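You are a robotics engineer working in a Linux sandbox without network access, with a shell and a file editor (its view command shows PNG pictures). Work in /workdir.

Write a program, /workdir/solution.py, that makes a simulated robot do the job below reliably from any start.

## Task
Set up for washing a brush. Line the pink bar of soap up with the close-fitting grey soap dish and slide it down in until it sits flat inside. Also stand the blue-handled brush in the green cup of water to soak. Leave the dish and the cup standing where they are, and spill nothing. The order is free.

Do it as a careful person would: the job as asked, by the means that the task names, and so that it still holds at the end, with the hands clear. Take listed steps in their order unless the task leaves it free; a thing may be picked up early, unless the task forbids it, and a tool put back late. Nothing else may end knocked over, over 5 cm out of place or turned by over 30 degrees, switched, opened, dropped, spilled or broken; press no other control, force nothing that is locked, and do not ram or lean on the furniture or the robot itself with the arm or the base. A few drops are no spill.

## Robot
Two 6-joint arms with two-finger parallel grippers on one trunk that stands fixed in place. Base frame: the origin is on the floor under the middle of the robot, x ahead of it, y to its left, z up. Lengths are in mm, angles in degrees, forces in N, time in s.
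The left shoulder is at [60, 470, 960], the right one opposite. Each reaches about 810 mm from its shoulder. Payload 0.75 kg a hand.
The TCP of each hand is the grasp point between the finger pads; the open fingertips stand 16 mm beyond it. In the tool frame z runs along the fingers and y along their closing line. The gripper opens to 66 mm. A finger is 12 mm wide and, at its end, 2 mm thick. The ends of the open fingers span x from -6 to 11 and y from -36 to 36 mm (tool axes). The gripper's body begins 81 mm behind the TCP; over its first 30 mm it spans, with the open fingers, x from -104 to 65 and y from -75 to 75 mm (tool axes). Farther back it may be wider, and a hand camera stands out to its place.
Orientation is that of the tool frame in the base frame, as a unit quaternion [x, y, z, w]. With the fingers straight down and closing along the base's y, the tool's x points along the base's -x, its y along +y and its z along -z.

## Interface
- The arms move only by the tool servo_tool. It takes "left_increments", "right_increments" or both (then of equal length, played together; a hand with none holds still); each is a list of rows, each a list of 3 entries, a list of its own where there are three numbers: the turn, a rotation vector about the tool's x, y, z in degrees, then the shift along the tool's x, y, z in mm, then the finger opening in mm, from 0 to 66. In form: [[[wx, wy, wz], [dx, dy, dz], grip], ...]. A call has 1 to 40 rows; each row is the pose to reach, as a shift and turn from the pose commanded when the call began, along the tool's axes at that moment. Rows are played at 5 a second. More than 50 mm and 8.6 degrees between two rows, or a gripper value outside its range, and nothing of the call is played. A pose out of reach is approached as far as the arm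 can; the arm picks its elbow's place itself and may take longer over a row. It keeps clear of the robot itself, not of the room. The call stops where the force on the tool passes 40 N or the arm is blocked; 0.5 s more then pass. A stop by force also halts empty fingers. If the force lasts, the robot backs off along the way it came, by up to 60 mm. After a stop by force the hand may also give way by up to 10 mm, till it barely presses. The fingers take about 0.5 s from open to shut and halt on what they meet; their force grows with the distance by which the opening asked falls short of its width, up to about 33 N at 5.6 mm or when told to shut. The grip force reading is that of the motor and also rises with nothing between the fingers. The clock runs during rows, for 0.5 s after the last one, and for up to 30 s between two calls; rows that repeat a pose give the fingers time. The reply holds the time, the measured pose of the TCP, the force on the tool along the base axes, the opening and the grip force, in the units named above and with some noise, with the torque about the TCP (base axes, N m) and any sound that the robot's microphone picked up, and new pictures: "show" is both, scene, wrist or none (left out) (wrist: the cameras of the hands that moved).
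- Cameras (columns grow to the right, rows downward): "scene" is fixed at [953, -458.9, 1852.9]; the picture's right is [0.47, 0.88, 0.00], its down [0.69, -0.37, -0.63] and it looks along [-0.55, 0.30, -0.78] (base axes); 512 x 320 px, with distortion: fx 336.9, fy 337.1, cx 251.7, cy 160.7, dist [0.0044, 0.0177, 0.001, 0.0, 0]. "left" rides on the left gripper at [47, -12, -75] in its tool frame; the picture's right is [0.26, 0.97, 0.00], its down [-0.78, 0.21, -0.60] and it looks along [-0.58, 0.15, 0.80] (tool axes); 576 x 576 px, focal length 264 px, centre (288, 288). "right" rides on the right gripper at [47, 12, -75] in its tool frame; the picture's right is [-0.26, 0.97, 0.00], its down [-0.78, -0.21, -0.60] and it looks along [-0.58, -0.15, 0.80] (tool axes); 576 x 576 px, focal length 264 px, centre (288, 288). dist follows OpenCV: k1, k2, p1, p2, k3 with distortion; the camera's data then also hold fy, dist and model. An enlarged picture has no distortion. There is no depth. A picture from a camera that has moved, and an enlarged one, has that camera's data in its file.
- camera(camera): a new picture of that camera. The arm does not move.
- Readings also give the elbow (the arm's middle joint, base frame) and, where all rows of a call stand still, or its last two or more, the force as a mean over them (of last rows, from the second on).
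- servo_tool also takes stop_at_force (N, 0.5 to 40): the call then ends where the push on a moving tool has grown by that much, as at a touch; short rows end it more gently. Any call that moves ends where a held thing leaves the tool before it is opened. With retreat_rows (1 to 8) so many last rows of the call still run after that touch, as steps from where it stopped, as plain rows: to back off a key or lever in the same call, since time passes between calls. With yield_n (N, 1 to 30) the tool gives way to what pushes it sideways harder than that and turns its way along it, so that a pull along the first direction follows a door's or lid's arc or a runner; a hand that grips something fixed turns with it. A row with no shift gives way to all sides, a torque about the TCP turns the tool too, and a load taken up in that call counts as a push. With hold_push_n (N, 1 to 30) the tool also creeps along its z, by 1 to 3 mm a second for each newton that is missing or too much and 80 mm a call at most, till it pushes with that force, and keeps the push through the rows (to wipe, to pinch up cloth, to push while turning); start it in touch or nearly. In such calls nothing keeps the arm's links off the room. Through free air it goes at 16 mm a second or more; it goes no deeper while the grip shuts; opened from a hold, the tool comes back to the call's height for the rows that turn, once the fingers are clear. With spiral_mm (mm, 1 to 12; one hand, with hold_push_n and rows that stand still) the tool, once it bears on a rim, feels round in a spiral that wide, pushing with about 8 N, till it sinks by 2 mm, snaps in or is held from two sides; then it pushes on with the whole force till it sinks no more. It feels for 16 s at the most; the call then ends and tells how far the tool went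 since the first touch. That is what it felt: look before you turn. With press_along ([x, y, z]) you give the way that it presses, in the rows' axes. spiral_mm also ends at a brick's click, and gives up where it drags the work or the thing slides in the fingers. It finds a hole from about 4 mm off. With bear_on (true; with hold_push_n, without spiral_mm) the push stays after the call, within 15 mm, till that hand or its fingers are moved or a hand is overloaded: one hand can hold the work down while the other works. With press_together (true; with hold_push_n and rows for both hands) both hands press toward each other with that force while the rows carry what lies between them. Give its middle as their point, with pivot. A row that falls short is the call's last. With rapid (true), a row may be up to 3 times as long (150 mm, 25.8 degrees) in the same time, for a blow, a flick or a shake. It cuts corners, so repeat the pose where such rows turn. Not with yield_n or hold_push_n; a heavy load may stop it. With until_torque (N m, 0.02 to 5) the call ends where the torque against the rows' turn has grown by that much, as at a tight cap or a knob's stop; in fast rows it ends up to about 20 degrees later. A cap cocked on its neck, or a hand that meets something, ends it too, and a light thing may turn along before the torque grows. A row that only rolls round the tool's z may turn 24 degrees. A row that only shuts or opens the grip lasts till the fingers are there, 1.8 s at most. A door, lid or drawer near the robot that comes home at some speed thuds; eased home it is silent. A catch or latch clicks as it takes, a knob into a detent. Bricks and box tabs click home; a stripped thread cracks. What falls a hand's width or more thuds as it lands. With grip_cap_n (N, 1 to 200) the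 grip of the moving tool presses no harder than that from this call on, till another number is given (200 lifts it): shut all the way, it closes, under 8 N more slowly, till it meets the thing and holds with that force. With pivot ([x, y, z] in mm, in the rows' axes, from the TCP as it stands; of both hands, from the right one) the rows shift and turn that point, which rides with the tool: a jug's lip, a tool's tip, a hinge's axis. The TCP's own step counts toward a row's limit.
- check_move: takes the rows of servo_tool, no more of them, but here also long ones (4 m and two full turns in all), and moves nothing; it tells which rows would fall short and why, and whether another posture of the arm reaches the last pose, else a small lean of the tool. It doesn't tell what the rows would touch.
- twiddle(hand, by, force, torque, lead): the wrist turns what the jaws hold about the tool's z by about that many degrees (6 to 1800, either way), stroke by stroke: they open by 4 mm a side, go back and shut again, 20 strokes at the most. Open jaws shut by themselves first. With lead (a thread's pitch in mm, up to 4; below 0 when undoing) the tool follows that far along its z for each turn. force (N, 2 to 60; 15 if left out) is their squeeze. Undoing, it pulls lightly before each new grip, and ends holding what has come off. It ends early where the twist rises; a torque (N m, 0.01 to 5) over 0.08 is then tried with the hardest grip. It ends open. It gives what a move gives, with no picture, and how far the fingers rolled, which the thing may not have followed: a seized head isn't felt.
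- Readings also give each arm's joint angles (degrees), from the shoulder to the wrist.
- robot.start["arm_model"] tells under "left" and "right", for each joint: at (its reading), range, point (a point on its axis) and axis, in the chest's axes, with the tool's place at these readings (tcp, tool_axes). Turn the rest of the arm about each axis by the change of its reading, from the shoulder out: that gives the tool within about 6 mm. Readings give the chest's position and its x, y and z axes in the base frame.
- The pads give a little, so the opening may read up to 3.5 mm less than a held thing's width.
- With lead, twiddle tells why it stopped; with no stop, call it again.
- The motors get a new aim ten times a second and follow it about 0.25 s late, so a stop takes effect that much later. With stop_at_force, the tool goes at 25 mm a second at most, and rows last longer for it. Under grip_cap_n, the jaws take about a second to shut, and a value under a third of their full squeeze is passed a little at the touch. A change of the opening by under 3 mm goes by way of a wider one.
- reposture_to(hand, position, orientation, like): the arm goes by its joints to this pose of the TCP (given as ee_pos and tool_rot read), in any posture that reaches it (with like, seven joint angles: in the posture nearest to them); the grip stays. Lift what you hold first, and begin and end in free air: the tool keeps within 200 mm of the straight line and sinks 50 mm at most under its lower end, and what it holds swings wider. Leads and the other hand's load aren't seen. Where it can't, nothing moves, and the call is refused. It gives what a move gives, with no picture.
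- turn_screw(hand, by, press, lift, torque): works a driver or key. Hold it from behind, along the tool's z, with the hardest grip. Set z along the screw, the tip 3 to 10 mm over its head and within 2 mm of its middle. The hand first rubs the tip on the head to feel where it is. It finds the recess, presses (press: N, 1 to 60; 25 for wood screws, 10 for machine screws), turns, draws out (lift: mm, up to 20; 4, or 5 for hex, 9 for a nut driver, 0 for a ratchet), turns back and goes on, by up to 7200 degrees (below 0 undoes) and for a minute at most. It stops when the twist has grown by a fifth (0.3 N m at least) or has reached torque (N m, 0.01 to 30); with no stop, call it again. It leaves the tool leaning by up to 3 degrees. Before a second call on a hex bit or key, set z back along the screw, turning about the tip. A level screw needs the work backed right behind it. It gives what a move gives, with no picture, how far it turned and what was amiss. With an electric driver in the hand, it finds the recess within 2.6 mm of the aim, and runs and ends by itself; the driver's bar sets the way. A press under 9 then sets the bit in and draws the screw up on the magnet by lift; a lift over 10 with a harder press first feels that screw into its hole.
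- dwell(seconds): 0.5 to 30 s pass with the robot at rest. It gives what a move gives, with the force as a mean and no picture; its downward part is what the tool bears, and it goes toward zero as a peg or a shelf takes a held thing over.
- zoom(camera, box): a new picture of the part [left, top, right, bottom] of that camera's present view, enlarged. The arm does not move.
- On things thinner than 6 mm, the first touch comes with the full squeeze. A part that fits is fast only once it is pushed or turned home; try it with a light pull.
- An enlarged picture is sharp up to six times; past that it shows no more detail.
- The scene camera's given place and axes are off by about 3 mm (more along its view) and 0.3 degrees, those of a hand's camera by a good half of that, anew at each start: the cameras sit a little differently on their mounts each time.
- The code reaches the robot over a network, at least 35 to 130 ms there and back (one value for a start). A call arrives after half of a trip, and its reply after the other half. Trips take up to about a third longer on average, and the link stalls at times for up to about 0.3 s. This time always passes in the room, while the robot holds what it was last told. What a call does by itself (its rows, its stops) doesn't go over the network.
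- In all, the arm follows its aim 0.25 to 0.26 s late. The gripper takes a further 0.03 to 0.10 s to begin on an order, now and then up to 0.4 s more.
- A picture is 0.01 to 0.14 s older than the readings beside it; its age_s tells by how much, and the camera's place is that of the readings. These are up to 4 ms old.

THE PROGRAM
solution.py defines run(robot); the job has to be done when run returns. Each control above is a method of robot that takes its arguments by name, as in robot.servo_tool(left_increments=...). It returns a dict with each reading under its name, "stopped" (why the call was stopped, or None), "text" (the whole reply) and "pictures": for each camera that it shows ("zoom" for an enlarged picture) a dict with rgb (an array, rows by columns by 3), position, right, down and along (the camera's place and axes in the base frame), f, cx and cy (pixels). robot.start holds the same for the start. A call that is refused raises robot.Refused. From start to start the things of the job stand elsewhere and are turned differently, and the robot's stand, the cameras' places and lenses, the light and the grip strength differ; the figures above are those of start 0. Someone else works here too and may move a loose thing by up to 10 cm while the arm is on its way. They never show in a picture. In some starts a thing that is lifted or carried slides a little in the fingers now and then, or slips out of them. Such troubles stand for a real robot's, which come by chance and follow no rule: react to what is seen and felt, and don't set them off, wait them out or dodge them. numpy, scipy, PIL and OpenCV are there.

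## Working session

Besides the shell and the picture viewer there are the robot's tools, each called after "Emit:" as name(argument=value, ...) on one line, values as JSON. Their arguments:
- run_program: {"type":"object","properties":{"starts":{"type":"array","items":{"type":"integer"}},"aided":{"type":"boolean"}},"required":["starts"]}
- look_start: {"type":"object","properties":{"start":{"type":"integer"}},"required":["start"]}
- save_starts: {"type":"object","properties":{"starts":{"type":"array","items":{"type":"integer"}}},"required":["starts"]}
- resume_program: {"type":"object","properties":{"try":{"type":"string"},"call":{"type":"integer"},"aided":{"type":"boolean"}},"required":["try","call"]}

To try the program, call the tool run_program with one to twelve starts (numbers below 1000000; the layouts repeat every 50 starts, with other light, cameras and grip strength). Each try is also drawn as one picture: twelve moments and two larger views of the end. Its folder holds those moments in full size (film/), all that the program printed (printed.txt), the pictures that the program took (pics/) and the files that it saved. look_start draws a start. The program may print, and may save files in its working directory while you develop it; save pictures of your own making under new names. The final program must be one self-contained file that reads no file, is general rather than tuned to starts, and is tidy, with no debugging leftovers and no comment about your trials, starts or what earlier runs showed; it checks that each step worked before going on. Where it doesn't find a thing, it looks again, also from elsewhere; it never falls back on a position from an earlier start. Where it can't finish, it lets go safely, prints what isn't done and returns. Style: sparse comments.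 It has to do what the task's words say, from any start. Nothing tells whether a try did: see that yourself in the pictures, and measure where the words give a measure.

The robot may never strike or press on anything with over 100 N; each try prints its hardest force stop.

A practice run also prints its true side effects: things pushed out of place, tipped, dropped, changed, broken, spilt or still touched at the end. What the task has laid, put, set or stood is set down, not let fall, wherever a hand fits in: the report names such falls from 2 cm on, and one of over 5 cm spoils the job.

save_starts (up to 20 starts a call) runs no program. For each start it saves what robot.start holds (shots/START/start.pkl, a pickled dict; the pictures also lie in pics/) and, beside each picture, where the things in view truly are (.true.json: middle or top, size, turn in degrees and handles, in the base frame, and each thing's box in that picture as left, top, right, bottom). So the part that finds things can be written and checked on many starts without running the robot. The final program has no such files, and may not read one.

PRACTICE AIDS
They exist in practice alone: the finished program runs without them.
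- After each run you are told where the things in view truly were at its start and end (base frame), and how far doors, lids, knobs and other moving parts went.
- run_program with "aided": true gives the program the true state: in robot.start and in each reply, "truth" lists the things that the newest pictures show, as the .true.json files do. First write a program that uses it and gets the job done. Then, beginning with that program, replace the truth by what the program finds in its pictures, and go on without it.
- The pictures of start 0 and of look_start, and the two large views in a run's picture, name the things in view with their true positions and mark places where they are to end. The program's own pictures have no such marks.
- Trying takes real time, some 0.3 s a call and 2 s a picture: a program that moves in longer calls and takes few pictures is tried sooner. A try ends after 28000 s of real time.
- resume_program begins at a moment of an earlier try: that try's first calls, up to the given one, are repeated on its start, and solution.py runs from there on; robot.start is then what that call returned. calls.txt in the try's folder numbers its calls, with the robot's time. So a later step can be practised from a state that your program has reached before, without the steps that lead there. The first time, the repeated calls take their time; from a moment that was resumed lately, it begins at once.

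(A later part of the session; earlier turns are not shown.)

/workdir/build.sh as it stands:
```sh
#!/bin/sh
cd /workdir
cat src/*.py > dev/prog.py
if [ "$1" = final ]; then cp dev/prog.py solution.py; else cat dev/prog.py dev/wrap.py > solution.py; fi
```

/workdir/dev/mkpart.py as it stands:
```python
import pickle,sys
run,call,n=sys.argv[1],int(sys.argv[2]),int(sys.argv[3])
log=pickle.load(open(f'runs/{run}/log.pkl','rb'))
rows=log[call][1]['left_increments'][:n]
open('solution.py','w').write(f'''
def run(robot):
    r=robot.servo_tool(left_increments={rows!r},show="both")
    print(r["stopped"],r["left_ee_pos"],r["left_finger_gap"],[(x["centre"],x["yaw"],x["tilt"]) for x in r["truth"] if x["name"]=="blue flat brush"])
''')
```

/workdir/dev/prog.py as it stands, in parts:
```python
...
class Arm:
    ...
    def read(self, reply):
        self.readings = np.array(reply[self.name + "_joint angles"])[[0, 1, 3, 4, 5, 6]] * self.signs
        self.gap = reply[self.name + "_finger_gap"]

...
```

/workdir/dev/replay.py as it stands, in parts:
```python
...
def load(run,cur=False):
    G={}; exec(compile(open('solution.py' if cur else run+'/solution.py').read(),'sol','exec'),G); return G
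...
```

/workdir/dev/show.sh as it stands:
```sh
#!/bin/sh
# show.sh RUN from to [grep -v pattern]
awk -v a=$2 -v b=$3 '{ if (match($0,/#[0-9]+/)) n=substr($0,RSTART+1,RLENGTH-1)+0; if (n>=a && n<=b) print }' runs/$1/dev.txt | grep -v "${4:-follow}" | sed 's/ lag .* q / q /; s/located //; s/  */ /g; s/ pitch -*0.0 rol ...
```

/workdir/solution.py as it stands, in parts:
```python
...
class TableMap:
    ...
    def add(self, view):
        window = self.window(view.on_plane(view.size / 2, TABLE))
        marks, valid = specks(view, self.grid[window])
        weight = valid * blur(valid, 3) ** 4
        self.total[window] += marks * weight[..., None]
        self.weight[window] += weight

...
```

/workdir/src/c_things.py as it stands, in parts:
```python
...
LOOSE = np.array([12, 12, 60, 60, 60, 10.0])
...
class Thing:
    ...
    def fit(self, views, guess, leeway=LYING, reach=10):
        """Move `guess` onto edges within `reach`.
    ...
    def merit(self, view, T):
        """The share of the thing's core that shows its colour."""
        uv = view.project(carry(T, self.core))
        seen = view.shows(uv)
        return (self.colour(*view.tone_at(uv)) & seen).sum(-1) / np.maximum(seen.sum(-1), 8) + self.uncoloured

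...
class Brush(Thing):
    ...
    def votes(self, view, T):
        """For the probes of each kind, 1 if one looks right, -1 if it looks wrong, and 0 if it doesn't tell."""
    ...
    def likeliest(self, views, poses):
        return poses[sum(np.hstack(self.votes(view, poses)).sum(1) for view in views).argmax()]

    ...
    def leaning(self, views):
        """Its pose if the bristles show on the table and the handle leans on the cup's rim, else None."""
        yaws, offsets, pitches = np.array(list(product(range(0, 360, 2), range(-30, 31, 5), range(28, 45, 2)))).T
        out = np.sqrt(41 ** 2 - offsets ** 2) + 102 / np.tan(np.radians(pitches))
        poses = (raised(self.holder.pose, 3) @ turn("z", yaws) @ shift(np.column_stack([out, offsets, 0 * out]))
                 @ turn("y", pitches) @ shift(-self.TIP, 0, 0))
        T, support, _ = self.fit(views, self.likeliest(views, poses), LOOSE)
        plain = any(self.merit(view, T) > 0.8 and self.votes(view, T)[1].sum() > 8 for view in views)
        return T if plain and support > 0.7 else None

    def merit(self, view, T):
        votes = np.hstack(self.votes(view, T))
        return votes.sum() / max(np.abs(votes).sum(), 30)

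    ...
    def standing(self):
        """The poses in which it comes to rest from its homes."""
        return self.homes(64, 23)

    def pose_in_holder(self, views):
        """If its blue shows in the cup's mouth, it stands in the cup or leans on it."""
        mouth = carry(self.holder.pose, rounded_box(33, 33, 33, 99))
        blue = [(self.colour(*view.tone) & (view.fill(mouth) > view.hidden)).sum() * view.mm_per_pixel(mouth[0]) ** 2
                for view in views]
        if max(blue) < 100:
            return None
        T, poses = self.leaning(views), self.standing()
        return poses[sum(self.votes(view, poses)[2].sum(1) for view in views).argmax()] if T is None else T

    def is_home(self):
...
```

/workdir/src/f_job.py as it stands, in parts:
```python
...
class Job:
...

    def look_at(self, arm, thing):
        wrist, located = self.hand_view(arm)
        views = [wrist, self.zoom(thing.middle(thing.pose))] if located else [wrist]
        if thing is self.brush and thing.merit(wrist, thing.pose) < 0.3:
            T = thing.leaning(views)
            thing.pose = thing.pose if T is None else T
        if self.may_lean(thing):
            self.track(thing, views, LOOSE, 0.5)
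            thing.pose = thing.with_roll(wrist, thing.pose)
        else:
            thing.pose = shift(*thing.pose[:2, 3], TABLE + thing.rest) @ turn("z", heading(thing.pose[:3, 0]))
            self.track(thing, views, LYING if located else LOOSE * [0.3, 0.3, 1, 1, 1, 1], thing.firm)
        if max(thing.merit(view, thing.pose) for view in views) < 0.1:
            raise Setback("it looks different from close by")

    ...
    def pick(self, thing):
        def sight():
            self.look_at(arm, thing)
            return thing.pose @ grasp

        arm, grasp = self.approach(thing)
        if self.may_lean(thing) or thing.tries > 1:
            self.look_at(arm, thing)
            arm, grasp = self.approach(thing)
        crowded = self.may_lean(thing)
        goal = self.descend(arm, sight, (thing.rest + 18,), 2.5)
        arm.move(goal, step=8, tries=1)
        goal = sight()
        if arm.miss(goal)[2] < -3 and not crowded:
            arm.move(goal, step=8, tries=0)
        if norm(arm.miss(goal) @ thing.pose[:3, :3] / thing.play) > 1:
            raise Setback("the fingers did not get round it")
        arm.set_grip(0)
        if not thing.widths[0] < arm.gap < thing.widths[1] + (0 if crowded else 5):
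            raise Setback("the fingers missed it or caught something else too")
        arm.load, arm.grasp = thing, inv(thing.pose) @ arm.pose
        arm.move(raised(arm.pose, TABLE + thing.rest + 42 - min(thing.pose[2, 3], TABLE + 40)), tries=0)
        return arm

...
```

```bash
cd /workdir && for r in 1105 1133 1146; do echo == $r; awk '/on purpose/{f=1} f' runs/051_start$r/dev.txt | grep -v 'follow\|cup\|dish\|soap\|grip' | sed 's/  */ /g' | cut -c1-135 | head -24; done
```

```text
== 1105
Setback: propped on purpose.
 #52 detect brush [(0.25, [505.0, 90.0], -161)]
 #58 detect brush [(-0.12, [653.0, -380.0], -87)]
 #58 detect brush [(0.58, [422.0, 63.0], 17)]
 #58 detect brush [(0.43, [510.0, 92.0], -161)]
 #59 detect brush [(0.26, [506.0, 91.0], -161)]
 #60 detect brush [(0.23, [504.0, 90.0], -162)]
 #62 hand left located False off [ 1.3 -0.6 -0.1 -6.4 -0.6 -2.0] [0.3 6.0 0.4] at [ 390.0 331.6 1110.7] 2.7s
 #62 detect brush [(0.35, [519.0, 60.0], -179)]
 #64 hand left located True off [ 1.2 -0.6 -0.2 -6.2 -1.0 -2.5] [1.1 3.9 0.6] at [ 389.5 78.5 1116.3] 2.5s
 #64 detect brush [(0.88, [515.0, 112.0], -155)]
Working on the brush.
#65 GRASP brush left tilt 15 x 0 at [515.3 112.2 866.5] yaw -155.3 pitch -0.0 roll 0.0 0.4s
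 #68 hand left located True off [ 1.2 -0.4 0.1 -6.1 -0.9 -2.4] [-0.7 5.7 0.3] at [510.9 114.9 959.2] 2.8s
 #69 fit brush v2 sup 0.91 vis 0.97 [492.3 114.7 937.5] yaw -148.6 pitch 31.2 roll -1.2 d [-0.0 -2.8 -2.2 6.0 -4.6 0.2]
 #69 fit brush v2 sup 0.34 vis 0.91 [547.6 146.2 862.2] yaw -149.3 pitch 7.9 roll 0.4 d [ 0.0 7.9 5.9 -43.6 -17.4 -4.3]
 #69 fit brush v2 sup 0.50 vis 0.72 [502.1 122.6 866.6] yaw -148.0 pitch 0.2 roll 0.0 d [ -0.0 0.2 7.2 7.7 -15.0 0.1]
Setback: the brush is not where it was.
 #79 detect brush [(0.27, [506.0, 91.0], -161)]
 #85 detect brush [(-0.12, [653.0, -380.0], -87)]
 #85 detect brush [(0.67, [459.0, 75.0], 19)]
 #85 detect brush [(0.23, [504.0, 90.0], -162)]
 #86 detect brush [(0.43, [510.0, 92.0], -161)]
 #87 detect brush [(0.3, [506.0, 91.0], -161)]
== 1133
Setback: propped on purpose.
 #52 detect brush [(0.52, [543.0, 238.0], 108)]
 #53 detect brush [(0.42, [541.0, 241.0], 108)]
 #60 detect brush [(0.31, [540.0, 245.0], 107)]
 #60 detect brush [(0.33, [542.0, 239.0], 108)]
 #61 detect brush [(0.51, [542.0, 240.0], 108)]
 #62 detect brush [(0.56, [545.0, 232.0], 109)]
 #64 hand left located True off [-0.0 0.1 -0.2 0.3 1.3 -0.3] [ 3.5 -3.0 0.4] at [ 390.1 329.3 1112.1] 2.5s
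 #64 detect brush [(0.91, [597.0, 260.0], 133)]
Working on the brush.
#65 GRASP brush left tilt 10 x 0 at [597.0 259.7 866.5] yaw 133.0 pitch -0.0 roll 0.0 0.2s
 #68 hand left located True off [ 0.0 0.2 -0.2 0.3 1.6 -0.2] [ 4.6 -3.2 0.4] at [597.3 259.5 962.1] 2.1s
 #69 fit brush v2 sup 0.77 vis 1.01 [586.0 225.1 964.0] yaw 126.1 pitch 41.4 roll -1.0 d [-0.0 -2.6 -1.4 1.5 -4.2 7.6]
 #69 fit brush v2 sup 0.00 vis 1.57 [597.0 259.7 866.5] yaw 133.0 pitch -0.0 roll 0.0 d [ 0.0 0.0 -0.0 -0.0 0.0 0.0]
 #69 fit brush v2 sup 0.44 vis 1.05 [587.1 208.1 870.5] yaw 115.5 pitch 1.9 roll -0.3 d [ -0.0 1.9 -17.5 -31.0 42.4 4.0]
Setback: the brush is not where it was.
 #78 detect brush [(0.21, [549.0, 222.0], 110)]
 #85 detect brush [(0.49, [541.0, 241.0], 108)]
 #85 detect brush [(-0.13, [550.0, 217.0], 110)]
 #86 detect brush [(0.64, [545.0, 232.0], 109)]
 #88 hand left located True off [ 0.0 0.1 -0.1 0.3 1.3 -0.3] [ 3.3 -2.9 0.2] at [ 389.0 329.9 1111.7] 2.2s
 #88 detect brush [(0.91, [598.0, 259.0], 133)]
Working on the brush.
#89 GRASP brush left tilt 10 x 0 at [597.7 259.3 866.5] yaw 133.2 pitch -0.0 roll 0.0 0.3s
== 1146
Setback: propped on purpose.
 #79 detect brush [(-0.06, [426.0, 313.0], -70)]
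 #85 detect brush [(0.32, [419.0, 336.0], -71)]
 #86 detect brush [(-0.09, [423.0, 315.0], -74)]
 #88 hand left located True off [-0.4 0.1 -0.2 4.0 1.3 -1.6] [ 2.4 -3.6 0.9] at [ 390.2 329.6 1112.6] 2.4s
 #88 detect brush [(0.82, [493.0, 279.0], 130)]
Working on the brush.
#89 GRASP brush left tilt 10 x 0 at [493.0 279.0 866.5] yaw 130.4 pitch -0.0 roll 0.0 0.3s
 #92 hand left located True off [-0.2 0.2 -0.1 3.4 1.1 -1.1] [ 1.4 -1.4 0.7] at [492.3 278.8 963.6] 2.0s
 #93 fit brush v2 sup 0.82 vis 1.38 [472.7 279.5 932.3] yaw 121.8 pitch 27.8 roll -1.0 d [-0.0 -4.2 -1.9 9.4 0.2 0.8]
 #93 fit brush v2 sup 0.51 vis 0.82 [483.9 276.0 864.3] yaw 125.3 pitch 0.7 roll -0.0 d [-0.0 0.7 -5.1 3.6 8.9 -2.2]
#93 GRASP brush left tilt 10 x 0 at [483.9 276.0 864.3] yaw 125.3 pitch 0.7 roll -0.0 0.4s
 #95 hand left located True off [-0.3 0.2 -0.0 3.7 1.1 -1.3] [ 1.2 -2.5 0.7] at [483.8 276.9 961.8] 2.2s
 #96 fit brush v2 sup 0.53 vis 0.87 [486.5 275.2 862.6] yaw 126.3 pitch 0.9 roll -0.0 d [-0.0 0.2 1.0 -2.1 -1.6 -1.7]
 #99 hand left located True off [-0.3 0.2 -0.0 3.6 1.3 -1.0] [ 1.5 -1.9 0.7] at [485.0 275.9 898.5] 2.3s
 #100 fit brush v2 sup 0.89 vis 0.76 [484.8 254.8 949.6] yaw 121.0 pitch 24.9 roll -2.2 d [ -0.0 -9.0 -4.6 -12.9 1.6 2.0]
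 #100 fit brush v2 sup 0.22 vis 0.76 [486.1 270.6 864.5] yaw 128.7 pitch -0.1 roll -0.0 d [-0.0 -1.0 2.5 -3.5 3.0 1.9]
 #100 fit brush v2 sup 0.22 vis 0.76 [486.1 270.6 864.5] yaw 128.7 pitch -0.1 roll -0.0 d [-0.0 -1.0 2.5 -3.5 3.0 1.9]
Setback: the brush is not where it was.
 #110 detect brush [(-0.07, [424.0, 317.0], -71)]
 #116 detect brush [(0.38, [418.0, 338.0], -70)]
 #117 detect brush [(0.4, [418.0, 338.0], -70)]
 #119 hand left located True off [-0.4 0.1 -0.2 3.9 1.3 -1.5] [ 2.3 -3.3 1.0] at [ 391.9 329.7 1112.9] 2.5s
 #119 detect brush [(0.81, [492.0, 280.0], 130)]
```

```bash
cd /workdir && python - <<'E'
p='src/c_things.py'; s=open(p).read()
s=s.replace('''        """Its pose if the bristles show on the table and the handle leans on the cup's rim, else None."""''','''        """The best fit with the bristles on the table and the handle on the cup's rim, and whether it is good."""''')
s=s.replace('''        T, support, _ = self.fit(views, self.likeliest(views, poses), LOOSE)
        plain = any(self.merit(view, T) > 0.8 and self.votes(view, T)[1].sum() > 8 for view in views)
        return T if plain and support > 0.7 else None
''','''        T, support, visible = self.fit(views, self.likeliest(views, poses), LOOSE)
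        return T, support > 0.7 and visible > 0.5
''')
s=s.replace('''        """If its blue shows in the cup's mouth, it stands in the cup or leans on it."""''','''        """It stands in the cup if its blue shows in the cup's mouth, unless its bristles show outside."""''')
s=s.replace('''        T, poses = self.leaning(views), self.standing()
        return poses[sum(self.votes(view, poses)[2].sum(1) for view in views).argmax()] if T is None else T
''','''        T, good = self.leaning(views)
        if good and self.merit(views[0], T) > 0.8 and self.votes(views[0], T)[1].sum() > 8:
            return T
        poses = self.standing()
        return poses[sum(self.votes(view, poses)[2].sum(1) for view in views).argmax()]
''')
s=s.rstrip('\n')+'\n\n\n'
open(p,'w').write(s)
p='src/f_job.py'; s=open(p).read()
s=s.replace('''        if thing is self.brush and thing.merit(wrist, thing.pose) < 0.3:
            T = thing.leaning(views)
            thing.pose = thing.pose if T is None else T
''','''        if in_doubt and thing is self.brush and thing.merit(wrist, thing.pose) < 0.3:
            T, good = thing.leaning(views)
            thing.pose = T if good else thing.pose
''')
s=s.replace("def look_at(self, arm, thing):","def look_at(self, arm, thing, in_doubt=False):")
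s=s.replace('''thing.tries > 1:
            self.look_at(arm, thing)
''','''thing.tries > 1:
            self.look_at(arm, thing, in_doubt=True)
''')
open(p,'w').write(s)
E
./build.sh; grep -n -B4 -A1 "the table as a map" dev/prog.py; cat dev/prop.py >> solution.py
```

```text
556-    def is_home(self):
557-        return self.pose[2, 0] < -0.85
558-
559-
560:# ---------------------------------------------------------------- the table as a map
561-
```

Emit:
run_program(starts=[1105,1127,1133,1146,1110,1118], aided=true)

```text
start 1105: the program ran to its end; ended at 157 s after 120 calls; force stops 0; side effects: none; picture: runs/052_start1105/film.png
truly, at the start (base frame, mm): brush soap middle [422.0, -210.0, 875.0], turned 1.0 degrees; soap dish top [456.0, -32.0, 870.0], turned -124.0 degrees; blue flat brush middle [432.0, 232.0, 866.0], turned -126.0 degrees; mixing cup middle [557.0, 167.0, 910.0], turned -104.0 degrees; blue flat brush bristles middle [371.0, 147.0, 864.0], turned to 0.4 degrees (shut 0.0, open 55.0); soap dish middle [456.0, -32.0, 872.0], turned -124.0 degrees
truly, at the end (base frame, mm): brush soap middle [422.0, -210.0, 875.0], turned 1.0 degrees; soap dish top [456.0, -32.0, 870.0], turned -124.0 degrees; blue flat brush middle [566.0, 135.0, 972.0], turned 108.0 degrees; mixing cup middle [557.0, 167.0, 910.0], turned -104.0 degrees
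truly, parts that move: blue flat brush bristles turns from 0 (shut) to 55 (open) degrees: 0.4 at the start, -6.8 to 0.4 on the way, 0.3 at the end
PROP yaw 214 pitch 39
TRUE [([469.0, 103.0, 920.0], 30)]
Setback: propped on purpose.
Done: the soap lies in the dish and the brush stands in the cup.
cpu 33 calls 120

start 1127: the program ran to its end; ended at 132 s after 121 calls; force stops 0; side effects: none; picture: runs/052_start1127/film.png
truly, at the start (base frame, mm): brush soap middle [564.0, -316.0, 875.0], turned -112.0 degrees; soap dish top [514.0, 34.0, 870.0], turned -102.0 degrees; blue flat brush middle [397.0, -40.0, 866.0], turned 73.0 degrees; mixing cup middle [512.0, 319.0, 910.0], turned 81.0 degrees; blue flat brush bristles middle [428.0, 60.0, 864.0], turned to 0.4 degrees (shut 0.0, open 55.0); soap dish middle [514.0, 34.0, 872.0], turned -102.0 degrees
truly, at the end (base frame, mm): brush soap middle [564.0, -316.0, 875.0], turned -112.0 degrees; soap dish top [514.0, 34.0, 870.0], turned -102.0 degrees; blue flat brush middle [506.0, 287.0, 972.0], turned 79.0 degrees; mixing cup middle [512.0, 319.0, 910.0], turned 81.0 degrees
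truly, parts that move: blue flat brush bristles turns from 0 (shut) to 55 (open) degrees: 0.4 at the start, -31.1 to 0.4 on the way, 0.4 at the end; wide flat brush bristles turns from 0 (shut) to 55 (open) degrees: 0.6 at the start, 0.6 to 0.6 on the way, 0.6 at the end
PROP yaw 63 pitch 33
TRUE [([563.0, 432.0, 866.0], 1)]
Setback: propped on purpose.
Done: the soap lies in the dish and the brush stands in the cup.
cpu 25 calls 121

start 1133: the program ran to its end; ended at 166 s after 123 calls; force stops 0; side effects: none; picture: runs/052_start1133/film.png
truly, at the start (base frame, mm): brush soap middle [586.0, -222.0, 875.0], turned 72.0 degrees; soap dish top [556.0, -34.0, 870.0], turned 97.0 degrees; blue flat brush middle [438.0, 176.0, 866.0], turned -90.0 degrees; mixing cup middle [615.0, 182.0, 910.0], turned -112.0 degrees; blue flat brush bristles middle [438.0, 71.0, 864.0], turned to 0.4 degrees (shut 0.0, open 55.0); soap dish middle [556.0, -34.0, 872.0], turned 97.0 degrees
truly, at the end (base frame, mm): brush soap middle [586.0, -222.0, 875.0], turned 72.0 degrees; soap dish top [556.0, -34.0, 870.0], turned 97.0 degrees; blue flat brush middle [648.0, 179.0, 972.0], turned 177.0 degrees; mixing cup middle [615.0, 182.0, 910.0], turned -112.0 degrees
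truly, parts that move: blue flat brush bristles turns from 0 (shut) to 55 (open) degrees: 0.4 at the start, -8.3 to 0.4 on the way, 0.3 at the end
PROP yaw 121 pitch 32
TRUE [([550.0, 277.0, 918.0], 29)]
Setback: propped on purpose.
Done: the soap lies in the dish and the brush stands in the cup.
cpu 30 calls 123

start 1146: the program ran to its end; ended at 186 s after 141 calls; force stops 0; side effects: none; picture: runs/052_start1146/film.png
truly, at the start (base frame, mm): brush soap middle [572.0, -168.0, 875.0], turned -127.0 degrees; soap dish top [435.0, 48.0, 870.0], turned -153.0 degrees; blue flat brush middle [535.0, 318.0, 866.0], turned -142.0 degrees; mixing cup middle [521.0, 193.0, 910.0], turned -100.0 degrees; blue flat brush bristles middle [452.0, 253.0, 864.0], turned to 0.4 degrees (shut 0.0, open 55.0); soap dish middle [435.0, 48.0, 872.0], turned -153.0 degrees
truly, at the end (base frame, mm): brush soap middle [572.0, -168.0, 875.0], turned -127.0 degrees; soap dish top [435.0, 48.0, 870.0], turned -153.0 degrees; blue flat brush middle [519.0, 160.0, 972.0], turned 88.0 degrees; mixing cup middle [521.0, 193.0, 910.0], turned -100.0 degrees
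truly, parts that move: blue flat brush bristles turns from 0 (shut) to 55 (open) degrees: 0.4 at the start, -5 to 0.4 on the way, 0.2 at the end
Setback: it slipped out.
PROP yaw 122 pitch 32
TRUE [([462.0, 288.0, 920.0], 30)]
Setback: propped on purpose.
Done: the soap lies in the dish and the brush stands in the cup.
cpu 36 calls 141

start 1110: the program ran to its end; ended at 125 s after 105 calls; force stops 0; side effects: none; picture: runs/052_start1110/film.png
truly, at the start (base frame, mm): brush soap middle [394.0, -358.0, 875.0], turned 84.0 degrees; soap dish top [437.0, -177.0, 870.0], turned 137.0 degrees; blue flat brush middle [364.0, 51.0, 866.0], turned -71.0 degrees; mixing cup middle [522.0, 223.0, 910.0], turned -81.0 degrees; blue flat brush bristles middle [398.0, -49.0, 864.0], turned to 0.4 degrees (shut 0.0, open 55.0); soap dish middle [437.0, -177.0, 872.0], turned 137.0 degrees
truly, at the end (base frame, mm): brush soap middle [394.0, -358.0, 875.0], turned 84.0 degrees; soap dish top [437.0, -177.0, 870.0], turned 137.0 degrees; blue flat brush middle [548.0, 243.0, 972.0], turned -142.0 degrees; mixing cup middle [522.0, 223.0, 910.0], turned -81.0 degrees; soap dish middle [437.0, -177.0, 872.0], turned 137.0 degrees; wide flat brush middle [620.0, -548.0, 866.0], turned 83.0 degrees; wide flat brush bristles middle [633.0, -434.0, 866.0], turned to 0.6 degrees (shut 0.0, open 55.0)
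truly, parts that move: blue flat brush bristles turns from 0 (shut) to 55 (open) degrees: 0.4 at the start, -3.4 to 4.2 on the way, 0.4 at the end; wide flat brush bristles turns from 0 (shut) to 55 (open) degrees: 0.6 at the start, 0.6 to 0.6 on the way, 0.6 at the end
PROP yaw 72 pitch 38
TRUE [([580.0, 300.0, 866.0], 1)]
Setback: propped on purpose.
Done: the soap lies in the dish and the brush stands in the cup.
cpu 23 calls 105

start 1118: the program ran to its end; ended at 144 s after 124 calls; force stops 0; side effects: none; picture: runs/052_start1118/film.png
truly, at the start (base frame, mm): brush soap middle [426.0, -217.0, 875.0], turned -122.0 degrees; soap dish top [568.0, -50.0, 870.0], turned 86.0 degrees; blue flat brush middle [470.0, 115.0, 866.0], turned 137.0 degrees; mixing cup middle [506.0, 309.0, 910.0], turned 12.0 degrees; blue flat brush bristles middle [392.0, 186.0, 864.0], turned to 0.4 degrees (shut 0.0, open 55.0); soap dish middle [568.0, -50.0, 872.0], turned 86.0 degrees
truly, at the end (base frame, mm): brush soap middle [426.0, -217.0, 875.0], turned -122.0 degrees; soap dish top [568.0, -50.0, 870.0], turned 86.0 degrees; blue flat brush middle [498.0, 277.0, 973.0], turned 80.0 degrees; mixing cup middle [506.0, 309.0, 910.0], turned 12.0 degrees
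truly, parts that move: blue flat brush bristles turns from 0 (shut) to 55 (open) degrees: 0.4 at the start, -13.7 to 0.4 on the way, 0.3 at the end
PROP yaw 112 pitch 40
TRUE [([495.0, 408.0, 866.0], 1)]
Setback: propped on purpose.
Setback: the brush is not where it was.
Done: the soap lies in the dish and the brush stands in the cup.
cpu 31 calls 124
```

```bash
cd /workdir && sh dev/show.sh 044_start1036 148 160 NOTHING | cut -c1-140; python - <<'E'
import pickle
log=pickle.load(open('/workdir/runs/044_start1036/log.pkl','rb'))
for i in (156,157,158):
    r=log[i][2]; print(i,log[i][0],len(log[i][1].get('left_increments',[])),r['clock'],r['stopped'],r['left_ee_pos'],r['left_finger_gap']); 
print(log[157][2]['text'][:600])
E
python dev/mkpart.py 044_start1036 157 19
```

```text
 #148 hand left True off [-0.3 0.4 0.1 2.8 3.0 2.2] [ 3.5 -7.8 0.2] at [417.3 172.1 901.8] 2.5s
 #149 fit brush v2 sup 0.95 vis 1.27 [417.4 170.8 866.5] yaw -169.4 d [ 0.0 0.0 0.0 0.2 -0.1 0.0]
 #150 t202.1 follow left miss [ 0.3 -0.3 -0.1 0.1 0.4 -0.7] q [-36.4 30.6 81.8 -7.1 74.6 135.4] F 7 gap 34.0
 #151 hand left False off [-0.3 0.4 0.1 2.8 3.0 2.2] [ 3.5 -7.8 0.2] at [417.4 171.1 877.3] 1.7s
 #151 fit brush v1 sup 0.99 vis 0.85 [417.7 170.7 865.7] yaw -169.4 pitch 0.1 roll 0.0 d [-0.0 0.1 0.0 -0.2 0.2 -0.8]
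 #152 grip left 0 gap 12.4 force 33.1
 #153 t206.8 follow left miss [ 0.1 0.0 0.3 0.3 -0.2 1.5] q [-36.4 27.8 77.7 -7.0 81.6 134.2] F 8 gap 12.4
#153 PICKED brush gap 12.4
 #154 hand left False off [-0.3 0.4 0.1 2.8 3.0 2.2] [ 3.5 -7.8 0.2] at [417.1 171.0 921.3] 2.7s
 #155 fit brush v1 sup 1.00 vis 0.23 [417.1 170.3 910.1] yaw -168.9 pitch -1.2 roll -0.1 d [-0.0 -1.3 0.2 0.9 0.1 0.0]
 #155 inhand [ -1.8 0.8 -11.0] yaw 0.3 pitch 8.6 roll 0.3
 #156 detect cup [(1.12, [506.0, 291.0], 0)]
 #156 fit cup v1 sup 0.97 vis 1.00 [505.8 290.8 860.0] yaw 0.0 d [ 0.0 0.0 0.0 -0.0 -0.0 0.0]
 STOPPED 157 stopped in row 23 (left hand): the held thing left the tool; the commanded pose is now the measured one
Setback: it slipped out.
 #158 grip left 14.0 gap 14.0 force 0.1
 #159 t218.5 follow left miss [-0.1 0.5 -0.4 0.7 0.2 -2.6] q [ 0.2 -19.5 91.0 -0.1 109.0 0.5] F 13 gap 14.0Traceback (most recent call last):
  File "<stdin>", line 4, in <module>
KeyError: 'clock'
```

Emit:
resume_program(try="044_start1036", call=156, aided=true)

```text
start 1036: the program ran to its end; ended at 212 s after 1 calls; force stops 0; side effects: brush blue is still touched; picture: runs/053_start1036/film.png
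truly, at the start (base frame, mm): brush soap middle [523.0, -197.0, 875.0], turned 153.0 degrees; soap dish top [526.0, 9.0, 870.0], turned -79.0 degrees; blue flat brush middle [404.0, 170.0, 866.0], turned -169.0 degrees; mixing cup middle [511.0, 294.0, 910.0], turned 56.0 degrees; blue flat brush bristles middle [301.0, 151.0, 864.0], turned to 0.4 degrees (shut 0.0, open 55.0); soap dish middle [526.0, 9.0, 872.0], turned -79.0 degrees; wide flat brush middle [620.0, -498.0, 866.0], turned 83.0 degrees
truly, at the end (base frame, mm): brush soap middle [527.0, 9.0, 884.0], turned -78.0 degrees; soap dish top [526.0, 9.0, 870.0], turned -79.0 degrees; blue flat brush middle [445.0, 199.0, 981.0], turned -153.0 degrees; mixing cup middle [511.0, 294.0, 910.0], turned 56.0 degrees; blue flat brush bristles middle [424.0, 188.0, 878.0], turned to -3.3 degrees (shut 0.0, open 55.0); soap dish middle [526.0, 9.0, 872.0], turned -79.0 degrees; wide flat brush middle [620.0, -498.0, 866.0], turned 83.0 degrees
truly, parts that move: blue flat brush bristles turns from 0 (shut) to 55 (open) degrees: 0.4 at the start, -3.3 to 0.4 on the way, -3.3 at the end
None [456.9, 210.3, 1051.6] 13.6 [([448.0, 196.0, 980.0], -135.0, 85)]
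```

```bash
cd /workdir && ./build.sh final && cp -r src dev/src_v10 && python -m py_compile solution.py && awk 'length>120 {print FILENAME": "FNR}' solution.py; (python -m pyflakes solution.py 2>&1 | head); python - <<'E'
import re,ast
s=open('/workdir/solution.py').read(); t=ast.parse(s)
names=set()
for n in ast.walk(t):
    if isinstance(n,(ast.FunctionDef,ast.ClassDef)): names.add(n.name)
    if isinstance(n,ast.Name) and isinstance(n.ctx,ast.Store): names.add(n.id)
    if isinstance(n,ast.Attribute) and isinstance(n.ctx,ast.Store): names.add(n.attr)
print([n for n in names if len(re.findall(r'\b'+n+r'\b',s))<2])
print(len(s.splitlines()))
E
diff dev/final_v8.py solution.py; grep -n "#" solution.py | grep -v -- "-----"
```

```text
python3.13: No module named pyflakes
[]
1435
15a16
> PADS = np.array([3, 0, 10, 1.0])  # where the fingers pinch, in the tool's frame
40a42,45
> def raised(T, height):
>     return shift(0, 0, height) @ T
> 
> 
343c348
<     firm = 0.45
---
>     firm, surround = 0.45, 400
364c369
<     yaws, uncoloured, freedom = [0], 0.4, (1, 1, 0, 1, 1, 1)
---
>     yaws, uncoloured, freedom, surround = [0], 0.4, (1, 1, 0, 1, 1, 1), 640
478c483
<     widths, opening, partings, play = (6, 15), 34, (32,), 8
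---
>     widths, opening, partings, play = (6, 15), 34, (32,), (20, 8, 8)
504c509,528
<         return [poses[np.hstack(self.votes(view, poses)).sum(1).argmax()]]
---
>         return [self.likeliest([view], poses)]
> 
>     def likeliest(self, views, poses):
>         return poses[sum(np.hstack(self.votes(view, poses)).sum(1) for view in views).argmax()]
> 
>     def slid(self, views, T, tool):
>         """Its likeliest pose if it has slid and swung far from T in the fingers."""
>         x, _, z = (inv(T) @ tool)[:3] @ PADS
>         slides = shift(np.array(list(product(range(-80, 71, 5), [0], (-6, 0, 6)))))
>         poses = T @ shift(x, 0, z) @ turn("y", np.arange(-120, 121, 4))[:, None] @ slides
>         return self.likeliest(views, poses.reshape(-1, 4, 4))
> 
>     def leaning(self, views):
>         """The best fit with the bristles on the table and the handle on the cup's rim, and whether it is good."""
>         yaws, offsets, pitches = np.array(list(product(range(0, 360, 2), range(-30, 31, 5), range(28, 45, 2)))).T
>         out = np.sqrt(41 ** 2 - offsets ** 2) + 102 / np.tan(np.radians(pitches))
>         poses = (raised(self.holder.pose, 3) @ turn("z", yaws) @ shift(np.column_stack([out, offsets, 0 * out]))
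>                  @ turn("y", pitches) @ shift(-self.TIP, 0, 0))
>         T, support, visible = self.fit(views, self.likeliest(views, poses), LOOSE)
>         return T, support > 0.7 and visible > 0.5
514a539,542
>     def standing(self):
>         """The poses in which it comes to rest from its homes."""
>         return self.homes(64, 23)
> 
516c544
<         """It stands in the cup if its blue shows in the cup's mouth."""
---
>         """It stands in the cup if its blue shows in the cup's mouth, unless its bristles show outside."""
520,521c548,554
<         poses = self.homes(64, 23)
<         return poses[sum(self.votes(view, poses)[2].sum(1) for view in views).argmax()] if max(blue) > 100 else None
---
>         if max(blue) < 100:
>             return None
>         T, good = self.leaning(views)
>         if good and self.merit(views[0], T) > 0.8 and self.votes(views[0], T)[1].sum() > 8:
>             return T
>         poses = self.standing()
>         return poses[sum(self.votes(view, poses)[2].sum(1) for view in views).argmax()]
524c557
<         return self.pose[2, 0] < -0.7
---
>         return self.pose[2, 0] < -0.85
737c770
<         return (self.frames(self.joints_for(T))[2] - self.pose)[:3] @ [3, 0, 10, 1]
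---
>         return (self.frames(self.joints_for(T))[2] - self.pose)[:3] @ PADS
883,886d915
< def raised(T, height):
<     return shift(0, 0, height) @ T
< 
< 
1001c1030
<         view = self.zoom(thing.holder.middle(thing.holder.pose))
---
>         view = self.zoom(thing.holder.middle(thing.holder.pose), thing.holder.surround)
1043a1073,1084
>     def hindrance(self):
>         """For each home of the brush, how much its handle there would hinder setting the soap in."""
>         soap, lying, costs = self.soap, self.brush.pose, []
>         if self.dish.pose is None or soap.pose is not None and soap.is_home():
>             return 0
>         for pose in self.brush.standing():
>             self.brush.pose = pose
>             costs.append(min(self.home_strain(arm, soap, soap.grasps[SPOTS == 0]).min() for arm in self.arms))
>         self.brush.pose = lying
>         costs = np.minimum(costs, 100)
>         return np.max([np.roll(costs, swing) for swing in range(-2, 3)], 0)[:, None] - costs.min()
> 
1175c1216
<     def look_at(self, arm, thing):
---
>     def look_at(self, arm, thing, in_doubt=False):
1177a1219,1221
>         if in_doubt and thing is self.brush and thing.merit(wrist, thing.pose) < 0.3:
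>             T, good = thing.leaning(views)
>             thing.pose = T if good else thing.pose
1201,1203c1245,1246
<         crowded = self.may_lean(thing)
<         if crowded:
<             self.look_at(arm, thing)
---
>         if self.may_lean(thing) or thing.tries > 1:
>             self.look_at(arm, thing, in_doubt=True)
1204a1248
>         crowded = self.may_lean(thing)
1210c1254
<         if norm(arm.miss(goal)) > thing.play:
---
>         if norm(arm.miss(goal) @ thing.pose[:3, :3] / thing.play) > 1:
1226a1271,1275
>         if support < 0.6 and thing is self.brush:
>             far, far_support, _ = thing.fit(views, thing.slid([scene, wrist], guess, arm.pose), GRIPPED, 16)
>             if far_support > max(support + 0.25, 0.65):
>                 arm.grasp = inv(far) @ arm.pose
>                 raise Setback("it has moved in the fingers")
1318a1368,1369
>         if thing is self.brush:
>             thing.home_strain = self.hindrance()
16:PADS = np.array([3, 0, 10, 1.0])  # where the fingers pinch, in the tool's frame
191:# How far a thing may differ from a guess: turns about, then shifts along, its own axes.
475:    # Points that look plain, pale blue (the bristles) and deep blue.
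672:# The open fingers' edges as the camera sees them, projected on the plane of the tips.
804:            if self.q[2] < 56:  # the straighter the elbow, the more the joints' friction reads as a force
908:DETOUR = 6.0  # the strain that justifies laying a thing down to grip it anew
909:CRAMPED = 40.0  # the strain that justifies letting the fingers touch the dish
910:PUSH = 46.0  # how far a thing is pushed when the fingers cannot get at it
911:SURE = 0.65  # the merit from which a thing counts as seen
```

Emit:
run_program(starts=[2000,2001,2002,2003,2004,2005,2006,2007,2008,2009,2010,2011])

```text
start 2000: the program ran to its end; ended at 212 s after 172 calls; force stops 0; side effects: none; picture: runs/054_start2000/film.png
truly, at the start (base frame, mm): brush soap middle [555.0, -266.0, 875.0], turned -43.0 degrees; soap dish top [416.0, -173.0, 870.0], turned 48.0 degrees; blue flat brush middle [566.0, 24.0, 866.0], turned -124.0 degrees; mixing cup middle [578.0, 333.0, 910.0], turned -23.0 degrees; blue flat brush bristles middle [507.0, -63.0, 864.0], turned to 0.4 degrees (shut 0.0, open 55.0); soap dish middle [416.0, -173.0, 872.0], turned 48.0 degrees
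truly, at the end (base frame, mm): brush soap middle [418.0, -173.0, 884.0], turned -135.0 degrees; soap dish top [416.0, -173.0, 870.0], turned 48.0 degrees; blue flat brush middle [590.0, 302.0, 972.0], turned 111.0 degrees; mixing cup middle [578.0, 333.0, 910.0], turned -23.0 degrees; soap dish middle [416.0, -173.0, 872.0], turned 48.0 degrees
truly, parts that move: blue flat brush bristles turns from 0 (shut) to 55 (open) degrees: 0.4 at the start, 0 to 0.4 on the way, 0.4 at the end; wide flat brush bristles turns from 0 (shut) to 55 (open) degrees: 0.6 at the start, 0.6 to 0.6 on the way, 0.6 at the end; mist bottle button slides from 0 (shut) to 6 (open) mm: -0 at the start, -0 to -0 on the way, -0 at the end
Working on the soap.
Setback: the soap is not where it was.
Working on the soap.
Working on the brush.
Working on the brush.
Done: the soap lies in the dish and the brush stands in the cup.

start 2001: the program ran to its end; ended at 158 s after 123 calls; force stops 0; side effects: none; picture: runs/054_start2001/film.png
truly, at the start (base frame, mm): brush soap middle [563.0, -288.0, 875.0], turned -6.0 degrees; soap dish top [538.0, -132.0, 870.0], turned -61.0 degrees; blue flat brush middle [400.0, -2.0, 866.0], turned -70.0 degrees; mixing cup middle [472.0, 303.0, 910.0], turned -165.0 degrees; blue flat brush bristles middle [437.0, -100.0, 864.0], turned to 0.4 degrees (shut 0.0, open 55.0); soap dish middle [538.0, -132.0, 872.0], turned -61.0 degrees
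truly, at the end (base frame, mm): brush soap middle [537.0, -133.0, 884.0], turned 114.0 degrees; soap dish top [538.0, -132.0, 870.0], turned -61.0 degrees; blue flat brush middle [465.0, 271.0, 973.0], turned 76.0 degrees; mixing cup middle [472.0, 303.0, 910.0], turned -165.0 degrees
truly, parts that move: blue flat brush bristles turns from 0 (shut) to 55 (open) degrees: 0.4 at the start, -4.2 to 0.4 on the way, 0.4 at the end; wide flat brush bristles turns from 0 (shut) to 55 (open) degrees: 0.6 at the start, 0.6 to 0.6 on the way, 0.6 at the end; mist bottle button slides from 0 (shut) to 6 (open) mm: -0 at the start, -0 to -0 on the way, -0 at the end
Working on the soap.
Setback: the soap is not where it was.
Working on the soap.
Working on the brush.
Done: the soap lies in the dish and the brush stands in the cup.

start 2002: the program ran to its end; ended at 148 s after 124 calls; force stops 0; side effects: none; picture: runs/054_start2002/film.png
truly, at the start (base frame, mm): brush soap middle [457.0, -263.0, 875.0], turned 29.0 degrees; soap dish top [529.0, -86.0, 870.0], turned -139.0 degrees; blue flat brush middle [487.0, 33.0, 866.0], turned -168.0 degrees; mixing cup middle [520.0, 174.0, 910.0], turned -138.0 degrees; blue flat brush bristles middle [384.0, 11.0, 864.0], turned to 0.4 degrees (shut 0.0, open 55.0); soap dish middle [529.0, -86.0, 872.0], turned -139.0 degrees
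truly, at the end (base frame, mm): brush soap middle [528.0, -85.0, 884.0], turned 42.0 degrees; soap dish top [529.0, -86.0, 870.0], turned -139.0 degrees; blue flat brush middle [517.0, 141.0, 973.0], turned 83.0 degrees; mixing cup middle [520.0, 174.0, 910.0], turned -138.0 degrees
truly, parts that move: blue flat brush bristles turns from 0 (shut) to 55 (open) degrees: 0.4 at the start, -1.3 to 0.4 on the way, 0.2 at the end; wide flat brush bristles turns from 0 (shut) to 55 (open) degrees: 0.6 at the start, 0.6 to 0.6 on the way, 0.6 at the end
Working on the soap.
Setback: the soap is not where it was.
Working on the soap.
Working on the brush.
Done: the soap lies in the dish and the brush stands in the cup.

start 2003: the program ran to its end; ended at 139 s after 103 calls; force stops 0; side effects: none; picture: runs/054_start2003/film.png
truly, at the start (base frame, mm): brush soap middle [437.0, -225.0, 875.0], turned -174.0 degrees; soap dish top [522.0, -4.0, 870.0], turned -97.0 degrees; blue flat brush middle [432.0, 129.0, 866.0], turned 22.0 degrees; mixing cup middle [438.0, 237.0, 910.0], turned -14.0 degrees; blue flat brush bristles middle [529.0, 168.0, 864.0], turned to 0.4 degrees (shut 0.0, open 55.0); soap dish middle [522.0, -4.0, 872.0], turned -97.0 degrees
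truly, at the end (base frame, mm): brush soap middle [523.0, -6.0, 884.0], turned -98.0 degrees; soap dish top [522.0, -4.0, 870.0], turned -97.0 degrees; blue flat brush middle [425.0, 207.0, 972.0], turned 67.0 degrees; mixing cup middle [438.0, 237.0, 910.0], turned -14.0 degrees
truly, parts that move: blue flat brush bristles turns from 0 (shut) to 55 (open) degrees: 0.4 at the start, 0 to 0.4 on the way, 0.3 at the end; wide flat brush bristles turns from 0 (shut) to 55 (open) degrees: 0.6 at the start, 0.6 to 0.6 on the way, 0.6 at the end
Working on the soap.
Working on the brush.
Done: the soap lies in the dish and the brush stands in the cup.

start 2004: the program ran to its end; ended at 465 s after 339 calls; force stops 1, the hardest at 40 N; side effects: none; picture: runs/054_start2004/film.png
truly, at the start (base frame, mm): brush soap middle [510.0, -252.0, 875.0], turned 71.0 degrees; soap dish top [553.0, -12.0, 870.0], turned 179.0 degrees; blue flat brush middle [554.0, 194.0, 866.0], turned 179.0 degrees; mixing cup middle [575.0, 309.0, 910.0], turned -141.0 degrees; blue flat brush bristles middle [449.0, 195.0, 864.0], turned to 0.4 degrees (shut 0.0, open 55.0); soap dish middle [553.0, -12.0, 872.0], turned 179.0 degrees
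truly, at the end (base frame, mm): brush soap middle [555.0, -12.0, 884.0], turned -177.0 degrees; soap dish top [553.0, -12.0, 870.0], turned 180.0 degrees; blue flat brush middle [608.0, 314.0, 973.0], turned -173.0 degrees; mixing cup middle [575.0, 309.0, 910.0], turned -141.0 degrees
truly, parts that move: blue flat brush bristles turns from 0 (shut) to 55 (open) degrees: 0.4 at the start, 0 to 0.5 on the way, 0.5 at the end; wide flat brush bristles turns from 0 (shut) to 55 (open) degrees: 0.6 at the start, 0.6 to 0.6 on the way, 0.6 at the end
Working on the soap.
Setback: it slipped out.
Working on the soap.
Setback: it slipped out.
Working on the soap.
Working on the brush.
Setback: the arm stopped (stopped in row 1 (left hand): the force on the tool passed its limit at 40 N (the readings are from after the stop); the commanded pose is now the measured one).
Working on the brush.
Setback: it slipped out.
Working on the brush.
Working on the brush.
Setback: it slipped out.
Working on the brush.
Setback: it slipped out.
Working on the brush.
Setback: it looks different from close by.
Working on the brush.
Coming in afresh with the brush: it has moved in the fingers.
Done: the soap lies in the dish and the brush stands in the cup.

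start 2005: the program ran to its end; ended at 127 s after 107 calls; force stops 0; side effects: none; picture: runs/054_start2005/film.png
truly, at the start (base frame, mm): brush soap middle [422.0, -210.0, 875.0], turned 1.0 degrees; soap dish top [456.0, -32.0, 870.0], turned -124.0 degrees; blue flat brush middle [432.0, 232.0, 866.0], turned -126.0 degrees; mixing cup middle [557.0, 167.0, 910.0], turned -104.0 degrees; blue flat brush bristles middle [371.0, 147.0, 864.0], turned to 0.4 degrees (shut 0.0, open 55.0); soap dish middle [456.0, -32.0, 872.0], turned -124.0 degrees
truly, at the end (base frame, mm): brush soap middle [458.0, -32.0, 884.0], turned 57.0 degrees; soap dish top [456.0, -32.0, 870.0], turned -124.0 degrees; blue flat brush middle [566.0, 135.0, 972.0], turned 107.0 degrees; mixing cup middle [557.0, 167.0, 910.0], turned -104.0 degrees
truly, parts that move: blue flat brush bristles turns from 0 (shut) to 55 (open) degrees: 0.4 at the start, 0 to 0.4 on the way, 0.3 at the end; wide flat brush bristles turns from 0 (shut) to 55 (open) degrees: 0.6 at the start, 0.6 to 0.6 on the way, 0.6 at the end
Working on the soap.
Working on the brush.
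Done: the soap lies in the dish and the brush stands in the cup.

start 2006: the program ran to its end; ended at 117 s after 101 calls; force stops 0; side effects: none; picture: runs/054_start2006/film.png
truly, at the start (base frame, mm): brush soap middle [402.0, -241.0, 875.0], turned 137.0 degrees; soap dish top [542.0, -8.0, 870.0], turned -161.0 degrees; blue flat brush middle [391.0, 263.0, 866.0], turned -105.0 degrees; mixing cup middle [516.0, 301.0, 910.0], turned 5.0 degrees; blue flat brush bristles middle [363.0, 162.0, 864.0], turned to 0.4 degrees (shut 0.0, open 55.0); soap dish middle [542.0, -8.0, 872.0], turned -161.0 degrees
truly, at the end (base frame, mm): brush soap middle [541.0, -10.0, 884.0], turned -159.0 degrees; soap dish top [542.0, -8.0, 870.0], turned -161.0 degrees; blue flat brush middle [516.0, 268.0, 972.0], turned 91.0 degrees; mixing cup middle [516.0, 301.0, 910.0], turned 5.0 degrees
truly, parts that move: blue flat brush bristles turns from 0 (shut) to 55 (open) degrees: 0.4 at the start, -11.4 to 0.5 on the way, 0.5 at the end; wide flat brush bristles turns from 0 (shut) to 55 (open) degrees: 0.6 at the start, 0.6 to 0.6 on the way, 0.6 at the end
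Working on the soap.
Working on the brush.
Done: the soap lies in the dish and the brush stands in the cup.

start 2007: the program ran to its end; ended at 120 s after 100 calls; force stops 0; side effects: none; picture: runs/054_start2007/film.png
truly, at the start (base frame, mm): brush soap middle [510.0, -222.0, 875.0], turned 87.0 degrees; soap dish top [461.0, -47.0, 870.0], turned 148.0 degrees; blue flat brush middle [388.0, 292.0, 866.0], turned -76.0 degrees; mixing cup middle [531.0, 249.0, 910.0], turned 53.0 degrees; blue flat brush bristles middle [413.0, 190.0, 864.0], turned to 0.4 degrees (shut 0.0, open 55.0); soap dish middle [461.0, -47.0, 872.0], turned 148.0 degrees
truly, at the end (base frame, mm): brush soap middle [461.0, -43.0, 884.0], turned -34.0 degrees; soap dish top [461.0, -47.0, 870.0], turned 148.0 degrees; blue flat brush middle [528.0, 216.0, 972.0], turned 87.0 degrees; mixing cup middle [531.0, 249.0, 910.0], turned 53.0 degrees; wide flat brush middle [620.0, -448.0, 866.0], turned 83.0 degrees
truly, parts that move: blue flat brush bristles turns from 0 (shut) to 55 (open) degrees: 0.4 at the start, 0 to 0.5 on the way, 0.5 at the end; wide flat brush bristles turns from 0 (shut) to 55 (open) degrees: 0.6 at the start, 0.6 to 0.6 on the way, 0.6 at the end; mist bottle button slides from 0 (shut) to 6 (open) mm: -0 at the start, -0 to -0 on the way, -0 at the end
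Working on the soap.
Working on the brush.
Done: the soap lies in the dish and the brush stands in the cup.

start 2008: the program ran to its end; ended at 233 s after 169 calls; force stops 0; side effects: none; picture: runs/054_start2008/film.png
truly, at the start (base frame, mm): brush soap middle [424.0, -196.0, 875.0], turned -45.0 degrees; soap dish top [544.0, 27.0, 870.0], turned -107.0 degrees; blue flat brush middle [443.0, 162.0, 866.0], turned 161.0 degrees; mixing cup middle [488.0, 265.0, 910.0], turned -96.0 degrees; blue flat brush bristles middle [343.0, 195.0, 864.0], turned to 0.4 degrees (shut 0.0, open 55.0); soap dish middle [544.0, 27.0, 872.0], turned -107.0 degrees
truly, at the end (base frame, mm): brush soap middle [542.0, 28.0, 884.0], turned 73.0 degrees; soap dish top [543.0, 27.0, 870.0], turned -107.0 degrees; blue flat brush middle [481.0, 233.0, 973.0], turned 77.0 degrees; mixing cup middle [488.0, 265.0, 910.0], turned -96.0 degrees
truly, parts that move: blue flat brush bristles turns from 0 (shut) to 55 (open) degrees: 0.4 at the start, -8.8 to 0.4 on the way, 0.4 at the end; wide flat brush bristles turns from 0 (shut) to 55 (open) degrees: 0.6 at the start, 0.6 to 0.6 on the way, 0.6 at the end
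Working on the soap.
Setback: the soap is not where it was.
Working on the soap.
Working on the brush.
Working on the brush.
Done: the soap lies in the dish and the brush stands in the cup.

start 2009: the program ran to its end; ended at 304 s after 247 calls; force stops 0; side effects: cup green tipped; spilled 99 ml or g; cup green was pushed out of place; something was spilt; picture: runs/054_start2009/film.png
truly, at the start (base frame, mm): brush soap middle [457.0, -349.0, 875.0], turned 163.0 degrees; soap dish top [428.0, -146.0, 870.0], turned -169.0 degrees; blue flat brush middle [468.0, -13.0, 866.0], turned 163.0 degrees; mixing cup middle [507.0, 128.0, 910.0], turned -130.0 degrees; soap dish middle [428.0, -146.0, 872.0], turned -169.0 degrees; blue flat brush bristles middle [368.0, 18.0, 864.0], turned to 0.4 degrees (shut 0.0, open 55.0)
truly, at the end (base frame, mm): brush soap middle [428.0, -145.0, 884.0], turned -170.0 degrees; soap dish top [428.0, -146.0, 870.0], turned -169.0 degrees; blue flat brush middle [493.0, 319.0, 866.0], turned 98.0 degrees; mixing cup middle [524.0, 67.0, 893.0], turned -161.0 degrees; blue flat brush bristles middle [478.0, 423.0, 864.0], turned to 0.4 degrees (shut 0.0, open 55.0)
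truly, parts that move: blue flat brush bristles turns from 0 (shut) to 55 (open) degrees: 0.4 at the start, -0.2 to 0.4 on the way, 0.4 at the end; wide flat brush bristles turns from 0 (shut) to 55 (open) degrees: 0.6 at the start, 0.6 to 0.6 on the way, 0.6 at the end
Working on the soap.
Setback: the soap is not where it was.
Working on the soap.
Working on the brush.
Working on the brush.
Coming in afresh with the brush: it has moved in the fingers.
Setback: it has moved in the fingers.
Working on the brush.
Setback: it or the cup is not to be seen.
Working on the brush.
Setback: it or the cup is not to be seen.
Working on the brush.
Setback: it or the cup is not to be seen.
Not done: the brush is not in the cup.

start 2010: the program ran to its end; ended at 115 s after 99 calls; force stops 0; side effects: none; picture: runs/054_start2010/film.png
truly, at the start (base frame, mm): brush soap middle [394.0, -358.0, 875.0], turned 84.0 degrees; soap dish top [437.0, -177.0, 870.0], turned 137.0 degrees; blue flat brush middle [364.0, 51.0, 866.0], turned -71.0 degrees; mixing cup middle [522.0, 223.0, 910.0], turned -81.0 degrees; soap dish middle [437.0, -177.0, 872.0], turned 137.0 degrees; blue flat brush bristles middle [398.0, -49.0, 864.0], turned to 0.4 degrees (shut 0.0, open 55.0)
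truly, at the end (base frame, mm): brush soap middle [436.0, -177.0, 884.0], turned 137.0 degrees; soap dish top [437.0, -177.0, 870.0], turned 137.0 degrees; blue flat brush middle [521.0, 190.0, 973.0], turned 86.0 degrees; mixing cup middle [522.0, 223.0, 910.0], turned -81.0 degrees; soap dish middle [437.0, -177.0, 872.0], turned 137.0 degrees; wide flat brush middle [620.0, -548.0, 866.0], turned 83.0 degrees; wide flat brush bristles middle [633.0, -434.0, 866.0], turned to 0.6 degrees (shut 0.0, open 55.0)
truly, parts that move: blue flat brush bristles turns from 0 (shut) to 55 (open) degrees: 0.4 at the start, -16.5 to 0.4 on the way, 0.1 at the end; wide flat brush bristles turns from 0 (shut) to 55 (open) degrees: 0.6 at the start, 0.6 to 0.6 on the way, 0.6 at the end
Working on the soap.
Working on the brush.
Done: the soap lies in the dish and the brush stands in the cup.

start 2011: the program ran to its end; ended at 247 s after 180 calls; force stops 0; side effects: none; picture: runs/054_start2011/film.png
truly, at the start (base frame, mm): brush soap middle [590.0, -365.0, 875.0], turned -58.0 degrees; soap dish top [612.0, 2.0, 870.0], turned -53.0 degrees; blue flat brush middle [473.0, 17.0, 866.0], turned 78.0 degrees; mixing cup middle [605.0, 164.0, 910.0], turned -74.0 degrees; blue flat brush bristles middle [495.0, 120.0, 864.0], turned to 0.4 degrees (shut 0.0, open 55.0)
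truly, at the end (base frame, mm): brush soap middle [610.0, 5.0, 884.0], turned -51.0 degrees; soap dish top [611.0, 2.0, 870.0], turned -52.0 degrees; blue flat brush middle [637.0, 157.0, 972.0], turned 169.0 degrees; mixing cup middle [605.0, 164.0, 910.0], turned -74.0 degrees
truly, parts that move: blue flat brush bristles turns from 0 (shut) to 55 (open) degrees: 0.4 at the start, 0 to 0.4 on the way, 0.4 at the end; wide flat brush bristles turns from 0 (shut) to 55 (open) degrees: 0.6 at the start, 0.6 to 0.6 on the way, 0.6 at the end; mist bottle button slides from 0 (shut) to 6 (open) mm: -0 at the start, -0 to -0 on the way, -0 at the end
Working on the soap.
Setback: it cannot be reached.
Working on the brush.
Working on the soap.
Working on the soap.
Done: the soap lies in the dish and the brush stands in the cup.
```

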